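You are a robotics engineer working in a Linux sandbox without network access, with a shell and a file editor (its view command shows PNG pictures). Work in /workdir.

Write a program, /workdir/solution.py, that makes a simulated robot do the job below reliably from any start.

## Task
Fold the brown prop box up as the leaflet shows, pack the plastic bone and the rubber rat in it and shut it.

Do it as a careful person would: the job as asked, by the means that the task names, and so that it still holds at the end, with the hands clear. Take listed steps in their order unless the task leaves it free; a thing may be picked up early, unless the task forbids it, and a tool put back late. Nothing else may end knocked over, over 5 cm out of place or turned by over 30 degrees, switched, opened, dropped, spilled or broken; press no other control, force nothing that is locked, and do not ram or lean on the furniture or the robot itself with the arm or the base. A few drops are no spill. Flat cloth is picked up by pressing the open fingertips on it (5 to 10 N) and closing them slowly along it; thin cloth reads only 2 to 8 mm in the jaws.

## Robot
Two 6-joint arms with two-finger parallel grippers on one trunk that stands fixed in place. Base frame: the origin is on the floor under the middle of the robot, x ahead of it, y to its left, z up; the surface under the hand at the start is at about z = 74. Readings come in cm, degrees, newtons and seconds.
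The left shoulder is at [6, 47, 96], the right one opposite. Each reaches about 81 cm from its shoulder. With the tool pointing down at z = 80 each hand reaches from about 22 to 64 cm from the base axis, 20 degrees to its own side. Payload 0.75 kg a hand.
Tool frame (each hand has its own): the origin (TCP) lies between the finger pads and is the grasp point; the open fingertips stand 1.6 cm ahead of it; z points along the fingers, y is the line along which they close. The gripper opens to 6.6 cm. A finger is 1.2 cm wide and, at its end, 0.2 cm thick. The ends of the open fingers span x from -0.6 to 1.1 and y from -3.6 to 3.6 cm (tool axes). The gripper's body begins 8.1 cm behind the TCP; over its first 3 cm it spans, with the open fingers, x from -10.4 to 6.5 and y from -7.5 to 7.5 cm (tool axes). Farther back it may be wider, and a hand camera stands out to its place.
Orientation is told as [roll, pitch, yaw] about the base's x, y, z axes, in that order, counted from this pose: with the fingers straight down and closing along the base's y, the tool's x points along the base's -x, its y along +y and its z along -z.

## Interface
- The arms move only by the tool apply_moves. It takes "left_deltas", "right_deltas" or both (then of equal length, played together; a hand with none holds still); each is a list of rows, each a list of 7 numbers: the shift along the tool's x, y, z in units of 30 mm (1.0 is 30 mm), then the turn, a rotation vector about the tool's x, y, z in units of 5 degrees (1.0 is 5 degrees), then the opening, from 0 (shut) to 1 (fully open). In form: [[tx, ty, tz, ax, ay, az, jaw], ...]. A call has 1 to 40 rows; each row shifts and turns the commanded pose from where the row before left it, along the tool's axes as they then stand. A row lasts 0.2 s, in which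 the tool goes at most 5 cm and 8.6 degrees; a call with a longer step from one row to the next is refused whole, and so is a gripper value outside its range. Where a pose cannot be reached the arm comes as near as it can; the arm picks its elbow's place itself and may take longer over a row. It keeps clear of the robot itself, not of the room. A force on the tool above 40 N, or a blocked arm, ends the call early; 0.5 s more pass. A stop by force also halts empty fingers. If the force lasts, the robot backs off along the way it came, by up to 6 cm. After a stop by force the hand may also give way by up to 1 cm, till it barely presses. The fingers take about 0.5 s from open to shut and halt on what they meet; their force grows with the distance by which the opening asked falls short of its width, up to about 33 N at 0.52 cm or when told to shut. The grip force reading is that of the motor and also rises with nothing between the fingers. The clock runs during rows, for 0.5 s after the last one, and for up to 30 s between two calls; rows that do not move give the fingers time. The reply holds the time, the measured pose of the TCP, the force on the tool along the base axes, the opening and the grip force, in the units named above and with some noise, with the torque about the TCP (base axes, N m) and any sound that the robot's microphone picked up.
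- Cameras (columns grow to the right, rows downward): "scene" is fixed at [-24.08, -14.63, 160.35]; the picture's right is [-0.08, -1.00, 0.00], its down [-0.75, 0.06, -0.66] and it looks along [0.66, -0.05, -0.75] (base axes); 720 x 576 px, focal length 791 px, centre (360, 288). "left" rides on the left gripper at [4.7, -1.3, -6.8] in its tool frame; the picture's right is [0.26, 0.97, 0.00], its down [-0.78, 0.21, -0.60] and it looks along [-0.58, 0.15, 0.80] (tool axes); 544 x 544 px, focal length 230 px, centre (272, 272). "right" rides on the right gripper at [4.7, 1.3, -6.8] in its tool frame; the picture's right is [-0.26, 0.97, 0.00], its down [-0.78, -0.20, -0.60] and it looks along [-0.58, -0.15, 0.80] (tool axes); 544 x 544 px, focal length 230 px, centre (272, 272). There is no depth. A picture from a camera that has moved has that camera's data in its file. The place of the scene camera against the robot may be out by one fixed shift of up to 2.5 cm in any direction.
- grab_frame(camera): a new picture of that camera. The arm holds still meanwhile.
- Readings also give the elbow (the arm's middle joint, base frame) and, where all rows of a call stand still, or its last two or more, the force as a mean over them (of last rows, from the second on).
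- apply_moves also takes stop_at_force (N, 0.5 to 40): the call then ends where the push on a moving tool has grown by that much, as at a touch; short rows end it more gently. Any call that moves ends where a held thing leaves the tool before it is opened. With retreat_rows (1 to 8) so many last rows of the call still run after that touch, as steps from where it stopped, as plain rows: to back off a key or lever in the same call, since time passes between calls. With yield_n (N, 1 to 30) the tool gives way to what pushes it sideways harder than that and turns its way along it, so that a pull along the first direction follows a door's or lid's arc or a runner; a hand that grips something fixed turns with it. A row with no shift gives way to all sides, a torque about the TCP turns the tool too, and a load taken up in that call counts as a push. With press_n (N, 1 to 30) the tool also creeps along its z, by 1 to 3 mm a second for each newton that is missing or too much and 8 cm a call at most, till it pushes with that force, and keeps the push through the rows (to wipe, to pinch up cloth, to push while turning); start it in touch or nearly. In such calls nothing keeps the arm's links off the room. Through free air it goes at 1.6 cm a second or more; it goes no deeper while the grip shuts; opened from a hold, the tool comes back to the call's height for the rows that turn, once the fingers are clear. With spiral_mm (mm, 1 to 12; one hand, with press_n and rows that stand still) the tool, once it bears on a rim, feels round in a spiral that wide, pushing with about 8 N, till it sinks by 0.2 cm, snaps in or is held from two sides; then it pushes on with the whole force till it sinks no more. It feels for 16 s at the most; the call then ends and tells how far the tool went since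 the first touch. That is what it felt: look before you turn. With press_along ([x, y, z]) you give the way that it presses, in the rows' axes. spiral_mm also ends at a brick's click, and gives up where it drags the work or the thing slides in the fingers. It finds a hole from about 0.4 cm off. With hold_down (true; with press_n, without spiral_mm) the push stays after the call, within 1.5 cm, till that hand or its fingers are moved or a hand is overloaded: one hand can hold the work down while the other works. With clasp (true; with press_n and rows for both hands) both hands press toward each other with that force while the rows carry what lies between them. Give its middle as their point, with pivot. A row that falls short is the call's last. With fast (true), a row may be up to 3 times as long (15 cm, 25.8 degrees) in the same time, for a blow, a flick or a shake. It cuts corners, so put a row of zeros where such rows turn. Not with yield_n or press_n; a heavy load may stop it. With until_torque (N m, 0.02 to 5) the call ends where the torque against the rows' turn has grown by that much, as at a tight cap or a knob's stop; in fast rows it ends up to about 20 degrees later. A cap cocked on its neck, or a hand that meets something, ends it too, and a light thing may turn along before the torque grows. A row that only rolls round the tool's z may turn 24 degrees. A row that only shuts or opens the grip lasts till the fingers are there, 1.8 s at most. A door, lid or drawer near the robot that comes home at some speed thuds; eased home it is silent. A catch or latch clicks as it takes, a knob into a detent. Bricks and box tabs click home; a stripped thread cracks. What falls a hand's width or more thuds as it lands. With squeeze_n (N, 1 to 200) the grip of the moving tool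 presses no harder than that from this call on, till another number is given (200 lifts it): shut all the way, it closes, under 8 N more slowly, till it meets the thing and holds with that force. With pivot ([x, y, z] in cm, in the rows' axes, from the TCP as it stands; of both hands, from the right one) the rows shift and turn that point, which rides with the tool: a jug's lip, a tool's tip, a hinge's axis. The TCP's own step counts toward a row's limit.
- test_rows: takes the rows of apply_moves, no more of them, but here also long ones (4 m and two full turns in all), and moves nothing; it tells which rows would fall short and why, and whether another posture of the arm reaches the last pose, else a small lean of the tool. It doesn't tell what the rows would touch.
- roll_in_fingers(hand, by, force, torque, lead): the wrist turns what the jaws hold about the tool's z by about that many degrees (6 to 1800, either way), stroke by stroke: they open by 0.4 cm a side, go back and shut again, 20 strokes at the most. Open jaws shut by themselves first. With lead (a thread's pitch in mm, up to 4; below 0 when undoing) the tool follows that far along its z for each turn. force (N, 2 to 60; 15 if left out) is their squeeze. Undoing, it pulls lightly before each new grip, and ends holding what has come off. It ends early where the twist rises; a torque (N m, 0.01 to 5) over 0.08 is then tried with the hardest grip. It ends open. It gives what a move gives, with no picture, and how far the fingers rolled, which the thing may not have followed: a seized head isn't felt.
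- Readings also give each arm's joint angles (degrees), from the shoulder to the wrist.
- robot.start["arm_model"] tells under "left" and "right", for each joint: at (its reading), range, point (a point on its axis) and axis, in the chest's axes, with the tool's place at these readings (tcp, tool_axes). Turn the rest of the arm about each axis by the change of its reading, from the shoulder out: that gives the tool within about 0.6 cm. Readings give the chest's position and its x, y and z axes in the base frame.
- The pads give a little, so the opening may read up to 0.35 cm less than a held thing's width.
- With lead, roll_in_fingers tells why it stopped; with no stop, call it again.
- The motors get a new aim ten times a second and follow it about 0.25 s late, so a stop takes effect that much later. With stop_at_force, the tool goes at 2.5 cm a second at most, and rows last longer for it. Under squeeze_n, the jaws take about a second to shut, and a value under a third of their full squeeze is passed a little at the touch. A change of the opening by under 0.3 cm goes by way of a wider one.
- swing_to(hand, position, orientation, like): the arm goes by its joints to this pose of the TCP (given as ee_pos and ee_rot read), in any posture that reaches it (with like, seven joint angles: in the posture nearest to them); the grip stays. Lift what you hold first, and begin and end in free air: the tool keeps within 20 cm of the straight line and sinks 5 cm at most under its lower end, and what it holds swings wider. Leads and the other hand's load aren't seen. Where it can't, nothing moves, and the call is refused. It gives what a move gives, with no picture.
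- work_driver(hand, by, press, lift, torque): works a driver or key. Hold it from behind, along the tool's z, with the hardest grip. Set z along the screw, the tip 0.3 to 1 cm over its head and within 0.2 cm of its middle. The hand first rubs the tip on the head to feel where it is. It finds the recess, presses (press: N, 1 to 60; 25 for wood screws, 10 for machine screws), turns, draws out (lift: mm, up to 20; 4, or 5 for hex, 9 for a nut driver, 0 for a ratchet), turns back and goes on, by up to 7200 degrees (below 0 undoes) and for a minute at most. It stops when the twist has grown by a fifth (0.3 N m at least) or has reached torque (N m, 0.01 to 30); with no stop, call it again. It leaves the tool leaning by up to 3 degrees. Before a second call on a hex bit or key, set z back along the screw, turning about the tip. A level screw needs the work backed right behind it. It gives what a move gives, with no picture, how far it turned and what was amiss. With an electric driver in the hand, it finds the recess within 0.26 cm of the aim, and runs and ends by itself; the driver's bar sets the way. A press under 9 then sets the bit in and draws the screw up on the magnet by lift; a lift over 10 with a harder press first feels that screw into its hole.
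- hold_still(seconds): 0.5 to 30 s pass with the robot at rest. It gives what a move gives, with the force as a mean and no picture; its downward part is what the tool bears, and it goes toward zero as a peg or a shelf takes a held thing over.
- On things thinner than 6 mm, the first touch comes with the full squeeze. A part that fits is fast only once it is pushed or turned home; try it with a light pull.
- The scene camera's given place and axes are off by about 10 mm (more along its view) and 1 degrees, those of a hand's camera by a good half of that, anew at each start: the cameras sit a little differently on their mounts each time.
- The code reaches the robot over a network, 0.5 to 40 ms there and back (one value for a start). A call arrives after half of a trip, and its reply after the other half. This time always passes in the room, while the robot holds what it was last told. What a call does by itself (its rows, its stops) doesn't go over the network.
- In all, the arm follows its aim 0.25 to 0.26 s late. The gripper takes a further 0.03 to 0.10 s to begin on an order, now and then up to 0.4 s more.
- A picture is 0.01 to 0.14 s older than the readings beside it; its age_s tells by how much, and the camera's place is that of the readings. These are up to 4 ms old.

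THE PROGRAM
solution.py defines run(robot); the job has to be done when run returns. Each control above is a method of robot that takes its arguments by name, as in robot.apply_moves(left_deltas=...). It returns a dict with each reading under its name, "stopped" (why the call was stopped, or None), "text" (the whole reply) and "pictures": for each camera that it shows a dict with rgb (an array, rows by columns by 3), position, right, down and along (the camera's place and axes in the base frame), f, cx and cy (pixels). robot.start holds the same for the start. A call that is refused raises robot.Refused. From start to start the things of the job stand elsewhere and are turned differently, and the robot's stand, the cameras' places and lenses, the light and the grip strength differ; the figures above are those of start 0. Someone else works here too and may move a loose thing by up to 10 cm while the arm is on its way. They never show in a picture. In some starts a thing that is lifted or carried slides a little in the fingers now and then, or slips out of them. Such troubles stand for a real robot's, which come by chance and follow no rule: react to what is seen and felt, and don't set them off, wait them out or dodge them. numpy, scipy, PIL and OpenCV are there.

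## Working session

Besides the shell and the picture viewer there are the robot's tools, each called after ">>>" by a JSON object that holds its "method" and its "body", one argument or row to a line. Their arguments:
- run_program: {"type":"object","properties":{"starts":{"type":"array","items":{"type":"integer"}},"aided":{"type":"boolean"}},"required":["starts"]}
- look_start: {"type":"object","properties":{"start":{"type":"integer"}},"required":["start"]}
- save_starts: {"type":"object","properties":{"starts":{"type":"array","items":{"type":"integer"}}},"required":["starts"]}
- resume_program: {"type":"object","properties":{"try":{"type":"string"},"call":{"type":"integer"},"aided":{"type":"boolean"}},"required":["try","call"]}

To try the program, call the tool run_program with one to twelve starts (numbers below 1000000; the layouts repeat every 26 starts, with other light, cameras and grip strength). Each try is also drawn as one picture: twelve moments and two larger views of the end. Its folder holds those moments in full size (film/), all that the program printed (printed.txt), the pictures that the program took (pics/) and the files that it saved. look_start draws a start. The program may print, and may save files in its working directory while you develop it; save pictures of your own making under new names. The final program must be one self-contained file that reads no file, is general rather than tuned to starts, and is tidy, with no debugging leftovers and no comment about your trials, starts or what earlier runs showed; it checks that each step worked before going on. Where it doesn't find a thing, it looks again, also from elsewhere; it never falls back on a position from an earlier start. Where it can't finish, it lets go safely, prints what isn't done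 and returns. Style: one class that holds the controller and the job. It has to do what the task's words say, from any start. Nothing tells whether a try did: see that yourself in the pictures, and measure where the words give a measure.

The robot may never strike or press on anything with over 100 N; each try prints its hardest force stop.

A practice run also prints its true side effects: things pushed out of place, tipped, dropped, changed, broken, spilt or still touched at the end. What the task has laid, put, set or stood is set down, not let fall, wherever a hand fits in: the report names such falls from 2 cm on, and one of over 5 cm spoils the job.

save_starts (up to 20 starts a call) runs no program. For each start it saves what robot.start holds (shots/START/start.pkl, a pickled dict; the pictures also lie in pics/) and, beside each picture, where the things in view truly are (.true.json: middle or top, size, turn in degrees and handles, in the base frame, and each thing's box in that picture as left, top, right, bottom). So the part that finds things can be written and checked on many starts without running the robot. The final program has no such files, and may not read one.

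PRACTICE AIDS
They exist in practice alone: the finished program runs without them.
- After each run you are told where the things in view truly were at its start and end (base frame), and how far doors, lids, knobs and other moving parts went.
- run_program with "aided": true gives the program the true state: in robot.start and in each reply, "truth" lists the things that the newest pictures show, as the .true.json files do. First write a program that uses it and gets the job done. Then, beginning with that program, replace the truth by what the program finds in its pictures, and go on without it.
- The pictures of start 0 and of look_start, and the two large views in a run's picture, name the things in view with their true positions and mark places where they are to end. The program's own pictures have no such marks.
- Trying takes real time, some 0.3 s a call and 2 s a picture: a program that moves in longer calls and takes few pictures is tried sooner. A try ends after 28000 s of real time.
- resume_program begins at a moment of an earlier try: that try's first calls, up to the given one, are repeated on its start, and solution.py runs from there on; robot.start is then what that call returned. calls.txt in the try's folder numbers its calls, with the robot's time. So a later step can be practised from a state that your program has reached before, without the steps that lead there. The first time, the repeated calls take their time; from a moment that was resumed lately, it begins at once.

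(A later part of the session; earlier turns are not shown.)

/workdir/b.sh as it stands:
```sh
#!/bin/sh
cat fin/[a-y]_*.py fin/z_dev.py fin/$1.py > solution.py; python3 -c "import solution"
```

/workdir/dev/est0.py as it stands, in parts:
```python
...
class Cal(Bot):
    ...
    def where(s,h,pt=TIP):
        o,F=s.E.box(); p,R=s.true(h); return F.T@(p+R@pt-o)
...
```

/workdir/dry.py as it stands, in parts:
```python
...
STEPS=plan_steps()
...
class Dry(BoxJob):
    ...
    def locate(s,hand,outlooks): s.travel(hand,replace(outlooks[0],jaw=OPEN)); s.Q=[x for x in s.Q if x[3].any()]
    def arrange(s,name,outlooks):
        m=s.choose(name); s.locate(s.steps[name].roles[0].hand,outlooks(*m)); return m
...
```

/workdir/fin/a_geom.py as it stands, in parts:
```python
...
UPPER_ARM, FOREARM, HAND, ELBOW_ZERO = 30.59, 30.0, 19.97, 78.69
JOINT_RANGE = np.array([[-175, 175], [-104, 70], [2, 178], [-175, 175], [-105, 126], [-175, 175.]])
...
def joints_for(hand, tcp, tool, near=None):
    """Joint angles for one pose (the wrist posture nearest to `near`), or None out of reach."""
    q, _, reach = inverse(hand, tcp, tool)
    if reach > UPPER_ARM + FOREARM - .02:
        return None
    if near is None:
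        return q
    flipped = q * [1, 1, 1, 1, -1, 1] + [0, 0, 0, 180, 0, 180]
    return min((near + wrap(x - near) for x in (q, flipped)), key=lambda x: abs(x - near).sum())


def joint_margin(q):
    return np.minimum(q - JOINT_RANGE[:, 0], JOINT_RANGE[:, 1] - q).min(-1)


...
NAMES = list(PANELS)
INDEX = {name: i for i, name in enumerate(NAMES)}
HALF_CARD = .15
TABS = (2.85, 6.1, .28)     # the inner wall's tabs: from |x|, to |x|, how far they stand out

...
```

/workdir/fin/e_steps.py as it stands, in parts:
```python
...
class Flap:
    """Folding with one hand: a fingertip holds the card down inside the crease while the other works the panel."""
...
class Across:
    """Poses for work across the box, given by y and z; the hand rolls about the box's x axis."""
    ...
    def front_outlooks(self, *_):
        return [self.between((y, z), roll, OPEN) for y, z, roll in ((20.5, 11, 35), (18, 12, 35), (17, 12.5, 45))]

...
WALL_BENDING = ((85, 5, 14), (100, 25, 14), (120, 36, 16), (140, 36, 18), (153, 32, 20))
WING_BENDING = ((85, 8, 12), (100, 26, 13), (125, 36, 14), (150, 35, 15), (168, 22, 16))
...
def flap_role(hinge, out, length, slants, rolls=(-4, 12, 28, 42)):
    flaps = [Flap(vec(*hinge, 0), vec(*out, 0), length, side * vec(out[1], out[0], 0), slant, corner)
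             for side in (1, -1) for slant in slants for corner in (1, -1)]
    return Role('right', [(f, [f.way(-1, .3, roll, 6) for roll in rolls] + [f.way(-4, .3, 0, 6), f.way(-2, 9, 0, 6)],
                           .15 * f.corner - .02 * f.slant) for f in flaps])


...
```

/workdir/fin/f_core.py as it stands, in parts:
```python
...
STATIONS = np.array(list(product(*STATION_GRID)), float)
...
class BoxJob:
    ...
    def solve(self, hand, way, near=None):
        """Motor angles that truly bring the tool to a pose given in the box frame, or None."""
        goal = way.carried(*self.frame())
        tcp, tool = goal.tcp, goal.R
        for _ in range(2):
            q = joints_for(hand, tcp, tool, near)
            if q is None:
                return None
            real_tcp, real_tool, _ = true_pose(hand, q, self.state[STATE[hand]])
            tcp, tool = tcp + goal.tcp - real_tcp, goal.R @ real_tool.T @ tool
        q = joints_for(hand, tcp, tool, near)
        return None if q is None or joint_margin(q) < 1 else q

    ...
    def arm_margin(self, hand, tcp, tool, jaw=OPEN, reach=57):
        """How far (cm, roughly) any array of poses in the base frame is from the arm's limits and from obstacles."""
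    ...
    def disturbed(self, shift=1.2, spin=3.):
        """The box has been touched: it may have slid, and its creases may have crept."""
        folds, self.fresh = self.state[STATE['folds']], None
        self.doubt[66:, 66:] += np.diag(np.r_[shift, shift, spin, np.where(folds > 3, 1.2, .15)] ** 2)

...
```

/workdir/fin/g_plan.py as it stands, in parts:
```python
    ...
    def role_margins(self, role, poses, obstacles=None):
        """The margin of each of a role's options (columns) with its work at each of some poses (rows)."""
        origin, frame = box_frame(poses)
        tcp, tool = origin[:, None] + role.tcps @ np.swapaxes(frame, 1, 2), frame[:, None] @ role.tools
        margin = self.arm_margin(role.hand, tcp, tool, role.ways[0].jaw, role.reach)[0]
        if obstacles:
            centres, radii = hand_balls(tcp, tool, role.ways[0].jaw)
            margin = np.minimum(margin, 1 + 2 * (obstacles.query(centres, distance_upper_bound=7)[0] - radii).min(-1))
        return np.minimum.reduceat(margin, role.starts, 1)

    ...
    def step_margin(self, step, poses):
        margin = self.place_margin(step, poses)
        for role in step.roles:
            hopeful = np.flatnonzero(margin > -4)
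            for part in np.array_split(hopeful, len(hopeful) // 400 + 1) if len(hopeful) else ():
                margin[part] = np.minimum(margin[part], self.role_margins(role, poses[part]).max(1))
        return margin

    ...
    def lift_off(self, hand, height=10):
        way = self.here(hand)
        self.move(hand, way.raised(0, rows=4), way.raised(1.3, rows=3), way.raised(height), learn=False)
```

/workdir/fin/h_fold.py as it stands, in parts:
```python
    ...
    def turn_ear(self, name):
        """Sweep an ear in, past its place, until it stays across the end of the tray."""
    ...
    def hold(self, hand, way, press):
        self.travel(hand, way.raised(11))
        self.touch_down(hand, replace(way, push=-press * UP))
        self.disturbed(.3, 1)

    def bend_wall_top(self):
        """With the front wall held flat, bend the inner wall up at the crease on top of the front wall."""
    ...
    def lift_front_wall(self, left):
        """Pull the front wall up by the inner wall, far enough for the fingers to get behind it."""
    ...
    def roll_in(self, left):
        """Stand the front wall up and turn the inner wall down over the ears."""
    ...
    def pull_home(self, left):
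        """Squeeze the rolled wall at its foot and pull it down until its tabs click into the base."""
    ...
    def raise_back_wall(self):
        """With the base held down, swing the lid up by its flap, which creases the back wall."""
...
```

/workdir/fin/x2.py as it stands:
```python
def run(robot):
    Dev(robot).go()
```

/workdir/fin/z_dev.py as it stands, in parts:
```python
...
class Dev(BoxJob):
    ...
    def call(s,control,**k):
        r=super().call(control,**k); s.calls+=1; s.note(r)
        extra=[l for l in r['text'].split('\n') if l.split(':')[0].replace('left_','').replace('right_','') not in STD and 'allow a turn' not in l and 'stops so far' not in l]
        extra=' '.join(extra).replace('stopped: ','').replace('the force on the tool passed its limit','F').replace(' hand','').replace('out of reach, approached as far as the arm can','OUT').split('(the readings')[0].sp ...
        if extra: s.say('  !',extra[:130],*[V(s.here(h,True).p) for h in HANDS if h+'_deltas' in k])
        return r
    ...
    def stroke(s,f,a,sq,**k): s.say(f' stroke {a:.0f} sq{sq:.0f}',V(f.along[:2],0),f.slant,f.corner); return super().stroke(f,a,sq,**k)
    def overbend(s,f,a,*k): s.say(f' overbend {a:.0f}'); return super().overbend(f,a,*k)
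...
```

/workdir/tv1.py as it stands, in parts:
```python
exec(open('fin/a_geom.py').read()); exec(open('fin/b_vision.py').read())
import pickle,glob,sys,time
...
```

```bash
cd /workdir; python3 - <<'EOF'
def sub(p,*pairs):
    p='/workdir/fin/'+p; s=open(p).read()
    for a,b in pairs:
        assert a in s,(p,a); s=s.replace(a,b)
    open(p,'w').write(s)
open('/workdir/ed.py','w').write('''def sub(p,*pairs):
    p='/workdir/fin/'+p; s=open(p).read()
    for a,b in pairs:
        assert a in s,(p,a); s=s.replace(a,b)
    open(p,'w').write(s)
def cut(p,a,b,new):
    p='/workdir/fin/'+p; s=open(p).read(); i=s.index(a); j=s.index(b,i) if b else len(s); open(p,'w').write(s[:i]+new+s[j:])
''')
sub('g_plan.py',("margin = self.arm_margin(role.hand, tcp, tool, role.ways[0].jaw, role.reach)[0]","margin, q = self.arm_margin(role.hand, tcp, tool, role.ways[0].jaw, role.reach)"),
("        return np.minimum.reduceat(margin, role.starts, 1)","""        wrapped = np.maximum.reduceat(q[..., 5], role.starts, 1) - np.minimum.reduceat(q[..., 5], role.starts, 1) > 215
        return np.minimum.reduceat(margin, role.starts, 1) - 9 * wrapped"""))
sub('a_geom.py',("if reach > UPPER_ARM + FOREARM - .02:","if reach > UPPER_ARM + FOREARM + 1:"))
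sub('f_core.py',("return None if q is None or joint_margin(q) < 1 else q","return None if q is None or joint_margin(q) < -6 else np.clip(q, *(JOINT_RANGE + [3, -3]).T)"),
("""        self.doubt[66:, 66:] += np.diag(np.r_[shift, shift, spin, np.where(folds > 3, 1.2, .15)] ** 2)""",
"""        creep = np.where((folds > 3) & ~(self.locked & HELD_BY_TABS), 1.2, .15)
        self.doubt[66:, 66:] += np.diag(np.r_[shift, shift, spin, creep] ** 2)"""))
sub('a_geom.py',("HALF_CARD = .15\n","HELD_BY_TABS = np.array(['back' not in name and 'lid' not in name for name in NAMES])\nHALF_CARD = .15\n"))
sub('e_steps.py',(".15 * f.corner - .02 * f.slant) for f in flaps])",".15 * f.corner - .02 * f.slant) for f in flaps], 54)"))
sub('z_dev.py',("extra[:130]","extra[:330]"))
EOF
./b.sh x2; cat > t1.py <<'EOF'
from dry import *
import collections
tray={'left side':82,'right side':82,'left front ear':78,'right front ear':78,'left back ear':84,'right back ear':84}
lock={**tray,'left side':90,'right side':90,'front wall':90,'wall top':92,'inner wall':88}; wings={**lock,'left lid wing':96,'right lid wing':96,'lid flap':68}
def fw(s):
    left,holder=s.arrange('front wall',Across.front_outlooks); s.hold('right',holder,25); s.locate('left',left.front_outlooks())
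    try: s.lift_front_wall(left)
    except Stuck as e:
        if 'reach' in str(e): raise
    s.roll_in(left); s.pull_home(left); s.lift_off('right')
def shut(s): s.lid_is_shut=lambda:True; s.shut()
def wt(s): s.bend_wall_top()
def cr(n,sch): return lambda s:(lambda f:(s.stroke(f,0,10),s.stroke(f,35,10,on_to=125),s.overbend(f,68,sch,1)))(s.arrange(n,Flap.outlooks)[0])
J={'left side':({},cr('left side',WALL_BENDING)),'right side':({},cr('right side',WALL_BENDING)),'left lid wing':(lock,cr('left lid wing',WING_BENDING)),'right lid wing':(lock,cr('right lid wing',WING_BENDING)),
'lid flap':(lock,cr('lid flap',WING_BENDING[:3])),'wall top':({**tray,'wall top':8},wt),'front wall':({**tray,'wall top':50},fw),'back wall':(wings,lambda s:s.raise_back_wall()),'lid':({**wings,'back wall':28},shut)}
for e in tray:
    if 'ear' in e: J[e]=({**tray,e:0},lambda s,e=e:s.turn_ear(e))
rng=np.random.default_rng(0); s0=Dry((40,-20,0))
for name in sys.argv[1:] or J:
    folds,work=J[name]; m=s0.step_margin(STEPS[name],STATIONS); ok=np.flatnonzero(m>1); res=collections.Counter(); ex=[]
    for i in rng.choice(ok,14):
        s=Dry(STATIONS[i],folds); s.play_=s.play; allq=[]
        s.play=lambda h,st,**k:(allq.extend([] if k.get('smooth') else [(joint_margin(x[0]),abs(x[0]-y[0]).max(),x[0]) for x,y in zip(st[1:],st)]),s.play_(h,st,**k))[1]
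        try: work(s); r='ok'
        except Stuck as e: r=str(e)[-14:]
        if 'reach' in r: ex.append((STATIONS[i],s.rec[-1][0],s.rec[-1][1].p.round(),s.arms[s.rec[-1][0]].q.round()))
        elif min(x[0] for x in allq)<3.1 or max(x[1] for x in allq)>22: r='limit'; ex.append((STATIONS[i],'lim',min(allq,key=lambda x:x[0])[2].round(),max(allq,key=lambda x:x[1])[1:][1].round()))
        res[r]+=1
    print(name,len(ok),dict(res),*ex[:2],flush=True)
EOF
(python3 t1.py 'left side' 'right side' 'left lid wing' 'right lid wing' 'lid flap' 'wall top' 'front wall' >/tmp/o1 2>&1 & python3 t1.py 'back wall' lid 'left front ear' 'right front ear' 'left back ear' 'right back ear' >/tmp/o2 2>&1; wait); cat /tmp/o1 /tmp/o2 | sed 's/array//g; s/  */ /g; s/\.,/,/g' | cut -c1-330
```

```text
left side 158 {'ok': 14}
right side 431 {'ok': 14}
left lid wing 739 {'ok': 14}
right lid wing 680 {'ok': 14}
lid flap 1369 {'ok': 14}
wall top 218 {'limit': 5, 'ok': 9} (([40, -2, 18.]), 'lim', ([53, 56, 67, 40, 36, 3.]), ([ -38, 9, 140, -105, 23, 43.])) (([42, -4, 24.]), 'lim', ([50, 55, 68, 43, 40, -7.]), ([ -46, 11, 137, -122, 16, 48.]))
front wall 6 {'limit': 12, 'ok': 2} (([38, 2, 18.]), 'lim', ([ 51, 46, 78, 10, 42, -93.]), ([-42, 21, 125, -45, 17, -18.])) (([38, 0, 18.]), 'lim', ([43, 53, 66, 24, 65, 46.]), ([-44, 22, 122, -41, 18, -25.]))
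back wall 107 {'ok': 14}
lid 191 {'ok': 14}
left front ear 312 {'ok': 14}
right front ear 782 {'ok': 14}
left back ear 568 {'ok': 14}
right back ear 1243 {'ok': 14}
```

```bash
cd /workdir; printf 'def run(robot):\n    Dev(robot).go(verbose={8:2,13:2,14:1,15:1,16:2})\n' > fin/x2.py; ./b.sh x2
```

```text
(no output)
```

>>> {"method": "run_program", "body": {
  "starts": [15,7,1,12],
  "aided": true
}}

```text
start 15: the program ran to its end; ended at 2413 s after 880 calls; force stops 16, the hardest at 50 N; side effects: none; picture: runs/058_start15/film.png
truly, at the start (base frame, cm): brown prop box middle [40.5, -20.6, 74.1], turned 171.0 degrees; plastic bone middle [35.2, 7.5, 75.2], turned -18.0 degrees; brown prop box inside top [40.4, -20.7, 74.3], turned 171.0 degrees; rubber rat middle [54.8, 8.9, 75.3], turned -136.0 degrees; brown prop box right side middle [30.0, -18.8, 74.1], turned to 0.0 degrees (shut 90.0, open 0.0); brown prop box right front ear middle [31.8, -7.7, 74.1], turned to -0.0 degrees (shut 90.0, open 0.0); brown prop box front wall middle [42.3, -9.6, 74.1], turned to -0.0 degrees (shut 90.0, open 0.0); brown prop box wall top middle [42.7, -6.8, 74.1], turned to -0.0 degrees (shut 90.0, open 0.0); brown prop box right back ear middle [28.2, -29.8, 74.1], turned to 0.0 degrees (shut 90.0, open 0.0); brown prop box inner wall middle [43.2, -4.1, 74.1], turned to 0.0 degrees (shut 90.0, open 0.0); brown prop box back wall middle [38.6, -31.5, 74.1], turned to -0.0 degrees (shut 90.0, open 0.0); brown prop box left side middle [50.9, -22.3, 74.1], turned to 0.0 degrees (shut 90.0, open 0.0); brown prop box left front ear middle [52.8, -11.2, 74.1], turned to -0.0 degrees (shut 90.0, open 0.0); brown prop box left back ear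 middle [49.1, -33.2, 74.1], turned to 0.0 degrees (shut 90.0, open 0.0); brown prop box right lid wing middle [27.4, -40.8, 74.1], turned to 0.0 degrees (shut 90.0, open 0.0); brown prop box lid middle [36.9, -42.0, 74.1], turned to 0.0 degrees (shut 90.0, open 0.0)
truly, at the end (base frame, cm): brown prop box middle [40.1, -10.0, 74.1], turned -171.0 degrees; plastic bone middle [43.2, -11.0, 75.5], turned -80.0 degrees; brown prop box inside top [40.1, -10.1, 74.3], turned -171.0 degrees; rubber rat middle [37.4, -13.1, 75.6], turned 114.0 degrees; brown prop box right back ear middle [35.9, -19.0, 76.6], turned to 89.4 degrees (shut 90.0, open 0.0); brown prop box back wall middle [41.4, -18.6, 76.6], turned to 87.6 degrees (shut 90.0, open 0.0); brown prop box wall top middle [38.8, -1.7, 79.0], turned to 93.7 degrees (shut 90.0, open 0.0); brown prop box front wall middle [38.8, -1.4, 76.6], turned to 89.4 degrees (shut 90.0, open 0.0); brown prop box inner wall middle [38.9, -2.1, 76.6], turned to 85.5 degrees (shut 90.0, open 0.0); brown prop box lid flap middle [38.9, -2.5, 76.4], turned to 85.0 degrees (shut 90.0, open 0.0); brown prop box left back ear middle [46.6, -17.4, 76.6], turned to 89.4 degrees (shut 90.0, open 0.0); brown prop box right lid wing middle [32.8, -11.5, 76.8], turned to 97.4 degrees (shut 90.0, open 0.0); brown prop box right side middle [32.0, -11.2, 76.6], turned to 89.8 degrees (shut 90.0, open 0.0); brown prop box lid middle [40.2, -10.7, 78.7], turned to 94.7 degrees (shut 90.0, open 0.0)
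truly, parts that move: brown prop box right side turns from 90 (shut) to 0 (open) degrees: 0 at the start, 0 to 147.5 on the way, 89.8 at the end; brown prop box right front ear turns from 90 (shut) to 0 (open) degrees: -0 at the start, -26.6 to 145.2 on the way, 89.6 at the end; brown prop box front wall turns from 90 (shut) to 0 (open) degrees: -0 at the start, -0.8 to 90.2 on the way, 89.4 at the end; brown prop box wall top turns from 90 (shut) to 0 (open) degrees: -0 at the start, -0.1 to 102.6 on the way, 93.7 at the end; brown prop box right back ear turns from 90 (shut) to 0 (open) degrees: 0 at the start, -27 to 147.9 on the way, 89.4 at the end; brown prop box inner wall turns from 90 (shut) to 0 (open) degrees: 0 at the start, -0.3 to 107.6 on the way, 85.5 at the end; brown prop box back wall turns from 90 (shut) to 0 (open) degrees: -0 at the start, -0.3 to 90.5 on the way, 87.6 at the end; brown prop box left side turns from 90 (shut) to 0 (open) degrees: 0 at the start, 0 to 139 on the way, 89.8 at the end

start 7: the program ran to its end; ended at 2146 s after 824 calls; force stops 1, the hardest at 40 N; side effects: none; picture: runs/058_start7/film.png
truly, at the start (base frame, cm): brown prop box middle [49.1, -19.3, 74.1], turned 168.0 degrees; plastic bone middle [43.5, 10.1, 75.2], turned 59.0 degrees; brown prop box inside top [49.1, -19.5, 74.3], turned 168.0 degrees; rubber rat middle [57.7, 8.7, 75.3], turned 136.0 degrees; brown prop box right back ear middle [36.5, -28.0, 74.1], turned to 0.0 degrees (shut 90.0, open 0.0); brown prop box back wall middle [46.8, -30.2, 74.1], turned to -0.0 degrees (shut 90.0, open 0.0); brown prop box right lid wing middle [35.2, -38.9, 74.1], turned to 0.0 degrees (shut 90.0, open 0.0); brown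 prop box right side middle [38.7, -17.1, 74.1], turned to 0.0 degrees (shut 90.0, open 0.0); brown prop box lid middle [44.6, -40.6, 74.1], turned to 0.0 degrees (shut 90.0, open 0.0); brown prop box right front ear middle [41.0, -6.1, 74.1], turned to -0.0 degrees (shut 90.0, open 0.0); brown prop box left back ear middle [57.2, -32.3, 74.1], turned to 0.0 degrees (shut 90.0, open 0.0); brown prop box left lid wing middle [54.0, -42.9, 74.1], turned to 0.0 degrees (shut 90.0, open 0.0); brown prop box lid flap middle [42.6, -50.5, 74.1], turned to 0.0 degrees (shut 90.0, open 0.0); brown prop box left side middle [59.5, -21.5, 74.1], turned to 0.0 degrees (shut 90.0, open 0.0); brown prop box inner wall middle [52.5, -3.0, 74.1], turned to 0.0 degrees (shut 90.0, open 0.0); brown prop box front wall middle [51.4, -8.4, 74.1], turned to -0.0 degrees (shut 90.0, open 0.0)
truly, at the end (base frame, cm): brown prop box middle [39.3, -9.4, 74.2], turned -179.0 degrees; plastic bone middle [45.4, 14.6, 75.2], turned 119.0 degrees; brown prop box inside top [39.3, -9.6, 74.3], turned -179.0 degrees; rubber rat middle [57.7, 8.7, 75.3], turned 136.0 degrees; brown prop box lid flap middle [39.9, -41.2, 74.2], turned to 0.5 degrees (shut 90.0, open 0.0); brown prop box right lid wing middle [30.1, -31.6, 74.2], turned to 0.8 degrees (shut 90.0, open 0.0); brown prop box lid middle [39.7, -31.1, 74.1], turned to 0.0 degrees (shut 90.0, open 0.0); brown prop box left lid wing middle [49.2, -31.2, 74.7], turned to 17.5 degrees (shut 90.0, open 0.0); brown prop box right back ear middle [34.0, -18.2, 76.6], turned to 82.7 degrees (shut 90.0, open 0.0); brown prop box wall top middle [39.1, -1.0, 79.0], turned to 93.2 degrees (shut 90.0, open 0.0); brown prop box back wall middle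 [39.5, -20.5, 74.2], turned to -0.0 degrees (shut 90.0, open 0.0); brown prop box front wall middle [39.1, -0.7, 76.6], turned to 89.4 degrees (shut 90.0, open 0.0); brown prop box inner wall middle [39.1, -1.4, 76.6], turned to 85.9 degrees (shut 90.0, open 0.0); brown prop box left back ear middle [44.9, -17.9, 76.6], turned to 82.9 degrees (shut 90.0, open 0.0); brown prop box right side middle [31.1, -9.6, 76.6], turned to 89.7 degrees (shut 90.0, open 0.0)
truly, parts that move: brown prop box right back ear turns from 90 (shut) to 0 (open) degrees: 0 at the start, -24.1 to 142.4 on the way, 82.7 at the end; brown prop box back wall turns from 90 (shut) to 0 (open) degrees: -0 at the start, -0.4 to 0.5 on the way, -0 at the end; brown prop box right lid wing turns from 90 (shut) to 0 (open) degrees: 0 at the start, 0 to 1 on the way, 0.8 at the end; brown prop box right side turns from 90 (shut) to 0 (open) degrees: 0 at the start, 0 to 146.5 on the way, 89.7 at the end; brown prop box lid turns from 90 (shut) to 0 (open) degrees: 0 at the start, -0.3 to 0.4 on the way, 0 at the end; brown prop box right front ear turns from 90 (shut) to 0 (open) degrees: -0 at the start, -23.7 to 145.6 on the way, 89.6 at the end; brown prop box left back ear turns from 90 (shut) to 0 (open) degrees: 0 at the start, -7.5 to 142.3 on the way, 82.9 at the end; brown prop box left lid wing turns from 90 (shut) to 0 (open) degrees: 0 at the start, 0 to 71.8 on the way, 17.5 at the end
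Not done: raising the left lid wing; raising the right lid wing; creasing the lid flap; raising the back wall; packing the rubber rat; packing the plastic bone; shutting the lid

start 1: the program ran to its end; ended at 1690 s after 697 calls; force stops 3, the hardest at 40 N; side effects: none; picture: runs/058_start1/film.png
truly, at the start (base frame, cm): brown prop box middle [38.3, -3.8, 74.1], turned 178.0 degrees; plastic bone middle [53.4, 24.5, 75.2], turned -149.0 degrees; brown prop box inside top [38.3, -4.0, 74.3], turned 178.0 degrees; rubber rat middle [65.6, 14.7, 75.3], turned 86.0 degrees; brown prop box right side middle [27.7, -3.5, 74.1], turned to 0.0 degrees (shut 90.0, open 0.0); brown prop box right back ear middle [27.4, -14.6, 74.1], turned to 0.0 degrees (shut 90.0, open 0.0); brown prop box back wall middle [38.0, -14.9, 74.1], turned to -0.0 degrees (shut 90.0, open 0.0); brown prop box right front ear middle [28.0, 7.7, 74.1], turned to -0.0 degrees (shut 90.0, open 0.0); brown prop box front wall middle [38.6, 7.3, 74.1], turned to -0.0 degrees (shut 90.0, open 0.0); brown prop box right lid wing middle [28.1, -25.6, 74.1], turned to 0.0 degrees (shut 90.0, open 0.0); brown prop box wall top middle [38.6, 10.1, 74.1], turned to -0.0 degrees (shut 90.0, open 0.0); brown prop box lid middle [37.7, -25.5, 74.1], turned to 0.0 degrees (shut 90.0, open 0.0); brown prop box left side middle [48.9, -4.1, 74.1], turned to 0.0 degrees (shut 90.0, open 0.0); brown prop box left back ear middle [48.6, -15.1, 74.1], turned to 0.0 degrees (shut 90.0, open 0.0); brown prop box inner wall middle [38.7, 12.9, 74.1], turned to 0.0 degrees (shut 90.0, open 0.0); brown prop box left front ear middle [49.2, 7.2, 74.1], turned to -0.0 degrees (shut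 90.0, open 0.0)
truly, at the end (base frame, cm): brown prop box middle [41.7, -9.7, 74.1], turned 180.0 degrees; plastic bone middle [53.4, 24.5, 75.2], turned -149.0 degrees; brown prop box inside top [41.7, -9.9, 74.3], turned 180.0 degrees; rubber rat middle [65.9, 14.6, 75.3], turned 86.0 degrees; brown prop box lid flap middle [41.6, -36.7, 86.6], turned to 63.1 degrees (shut 90.0, open 0.0); brown prop box right lid wing middle [34.2, -29.0, 82.4], turned to 100.2 degrees (shut 90.0, open 0.0); brown prop box lid middle [41.6, -29.7, 80.6], turned to -0.4 degrees (shut 90.0, open 0.0); brown prop box left lid wing middle [49.2, -29.1, 82.4], turned to 92.7 degrees (shut 90.0, open 0.0); brown prop box right back ear middle [36.2, -18.1, 76.6], turned to 88.4 degrees (shut 90.0, open 0.0); brown prop box back wall middle [41.6, -20.5, 75.4], turned to 29.9 degrees (shut 90.0, open 0.0); brown prop box wall top middle [41.7, -1.3, 79.0], turned to 93.7 degrees (shut 90.0, open 0.0); brown prop box front wall middle [41.7, -1.0, 76.6], turned to 89.4 degrees (shut 90.0, open 0.0); brown prop box left back ear middle [47.1, -18.3, 76.6], turned to 85.1 degrees (shut 90.0, open 0.0); brown prop box inner wall middle [41.7, -1.7, 76.6], turned to 85.5 degrees (shut 90.0, open 0.0)
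truly, parts that move: brown prop box right side turns from 90 (shut) to 0 (open) degrees: 0 at the start, 0 to 148.1 on the way, 89.6 at the end; brown prop box right back ear turns from 90 (shut) to 0 (open) degrees: 0 at the start, -27.8 to 149.5 on the way, 88.4 at the end; brown prop box back wall turns from 90 (shut) to 0 (open) degrees: -0 at the start, -0.5 to 74.7 on the way, 29.9 at the end; brown prop box right front ear turns from 90 (shut) to 0 (open) degrees: -0 at the start, -27.8 to 145 on the way, 89.6 at the end; brown prop box front wall turns from 90 (shut) to 0 (open) degrees: -0 at the start, -0.8 to 90.6 on the way, 89.4 at the end; brown prop box right lid wing turns from 90 (shut) to 0 (open) degrees: 0 at the start, 0 to 168.8 on the way, 100.2 at the end; brown prop box wall top turns from 90 (shut) to 0 (open) degrees: -0 at the start, -0.1 to 98.5 on the way, 93.7 at the end; brown prop box lid turns from 90 (shut) to 0 (open) degrees: 0 at the start, -0.4 to 13.6 on the way, -0.4 at the end
Not done: packing the rubber rat; packing the plastic bone; shutting the lid

start 12: the program ran to its end; ended at 2329 s after 904 calls; force stops 10, the hardest at 41 N; side effects: none; picture: runs/058_start12/film.png
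truly, at the start (base frame, cm): brown prop box middle [46.2, 4.3, 74.1], turned 144.0 degrees; plastic bone middle [33.8, 26.1, 75.2], turned -17.0 degrees; brown prop box inside top [46.1, 4.2, 74.3], turned 144.0 degrees; rubber rat middle [53.6, 26.6, 75.3], turned 10.0 degrees; brown prop box right back ear middle [31.1, 1.7, 74.1], turned to 0.0 degrees (shut 90.0, open 0.0); brown prop box back wall middle [39.6, -4.6, 74.1], turned to -0.0 degrees (shut 90.0, open 0.0); brown prop box right side middle [37.6, 10.6, 74.1], turned to 0.0 degrees (shut 90.0, open 0.0); brown prop box right lid wing middle [25.3, -7.7, 74.1], turned to 0.0 degrees (shut 90.0, open 0.0); brown prop box lid middle [33.3, -13.1, 74.1], turned to 0.0 degrees (shut 90.0, open 0.0); brown prop box left back ear middle [48.1, -10.9, 74.1], turned to 0.0 degrees (shut 90.0, open 0.0); brown prop box right front ear middle [44.3, 19.7, 74.1], turned to -0.0 degrees (shut 90.0, open 0.0); brown prop box left lid wing middle [40.8, -19.1, 74.1], turned to 0.0 degrees (shut 90.0, open 0.0); brown prop box left side middle [54.7, -2.0, 74.1], turned to 0.0 degrees (shut 90.0, open 0.0); brown prop box lid flap middle [27.2, -21.3, 74.1], turned to 0.0 degrees (shut 90.0, open 0.0); brown prop box front wall middle [52.8, 13.3, 74.1], turned to -0.0 degrees (shut 90.0, open 0.0); brown prop box wall top middle [54.4, 15.5, 74.1], turned to -0.0 degrees (shut 90.0, open 0.0)
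truly, at the end (base frame, cm): brown prop box middle [35.6, -9.2, 74.2], turned -180.0 degrees; plastic bone middle [33.8, 26.1, 75.2], turned -17.0 degrees; brown prop box inside top [35.6, -9.4, 74.3], turned -180.0 degrees; rubber rat middle [27.6, 17.4, 75.3], turned 88.0 degrees; brown prop box lid flap middle [35.8, -41.1, 74.2], turned to 0.3 degrees (shut 90.0, open 0.0); brown prop box right lid wing middle [26.1, -31.3, 74.2], turned to 0.9 degrees (shut 90.0, open 0.0); brown prop box lid middle [35.7, -30.9, 74.1], turned to 0.0 degrees (shut 90.0, open 0.0); brown prop box left lid wing middle [45.3, -31.2, 74.3], turned to 3.4 degrees (shut 90.0, open 0.0); brown prop box wall top middle [35.5, -0.9, 79.0], turned to 91.5 degrees (shut 90.0, open 0.0); brown prop box right back ear middle [30.2, -17.8, 76.6], turned to 85.3 degrees (shut 90.0, open 0.0); brown prop box back wall middle [35.6, -20.3, 74.2], turned to -0.0 degrees (shut 90.0, open 0.0); brown prop box front wall middle [35.5, -0.5, 76.6], turned to 89.4 degrees (shut 90.0, open 0.0); brown prop box left back ear middle [41.1, -18.0, 76.6], turned to 80.2 degrees (shut 90.0, open 0.0); brown prop box inner wall middle [35.5, -1.2, 76.6], turned to 87.7 degrees (shut 90.0, open 0.0); brown prop box right side middle [27.4, -9.3, 76.6], turned to 89.3 degrees (shut 90.0, open 0.0)
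truly, parts that move: brown prop box right back ear turns from 90 (shut) to 0 (open) degrees: 0 at the start, -16.2 to 147.4 on the way, 85.3 at the end; brown prop box back wall turns from 90 (shut) to 0 (open) degrees: -0 at the start, -0.5 to 2.5 on the way, -0 at the end; brown prop box right side turns from 90 (shut) to 0 (open) degrees: 0 at the start, 0 to 143.4 on the way, 89.3 at the end; brown prop box right lid wing turns from 90 (shut) to 0 (open) degrees: 0 at the start, 0 to 1.7 on the way, 0.9 at the end; brown prop box lid turns from 90 (shut) to 0 (open) degrees: 0 at the start, -0.4 to 1.9 on the way, 0 at the end; brown prop box left back ear turns from 90 (shut) to 0 (open) degrees: 0 at the start, -4.1 to 140 on the way, 80.2 at the end; brown prop box right front ear turns from 90 (shut) to 0 (open) degrees: -0 at the start, -15.8 to 144.9 on the way, 89.6 at the end; brown prop box left lid wing turns from 90 (shut) to 0 (open) degrees: 0 at the start, -0.2 to 3.4 on the way, 3.4 at the end
Not done: raising the left lid wing; raising the right lid wing; creasing the lid flap; raising the back wall; packing the rubber rat; packing the plastic bone; shutting the lid
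```

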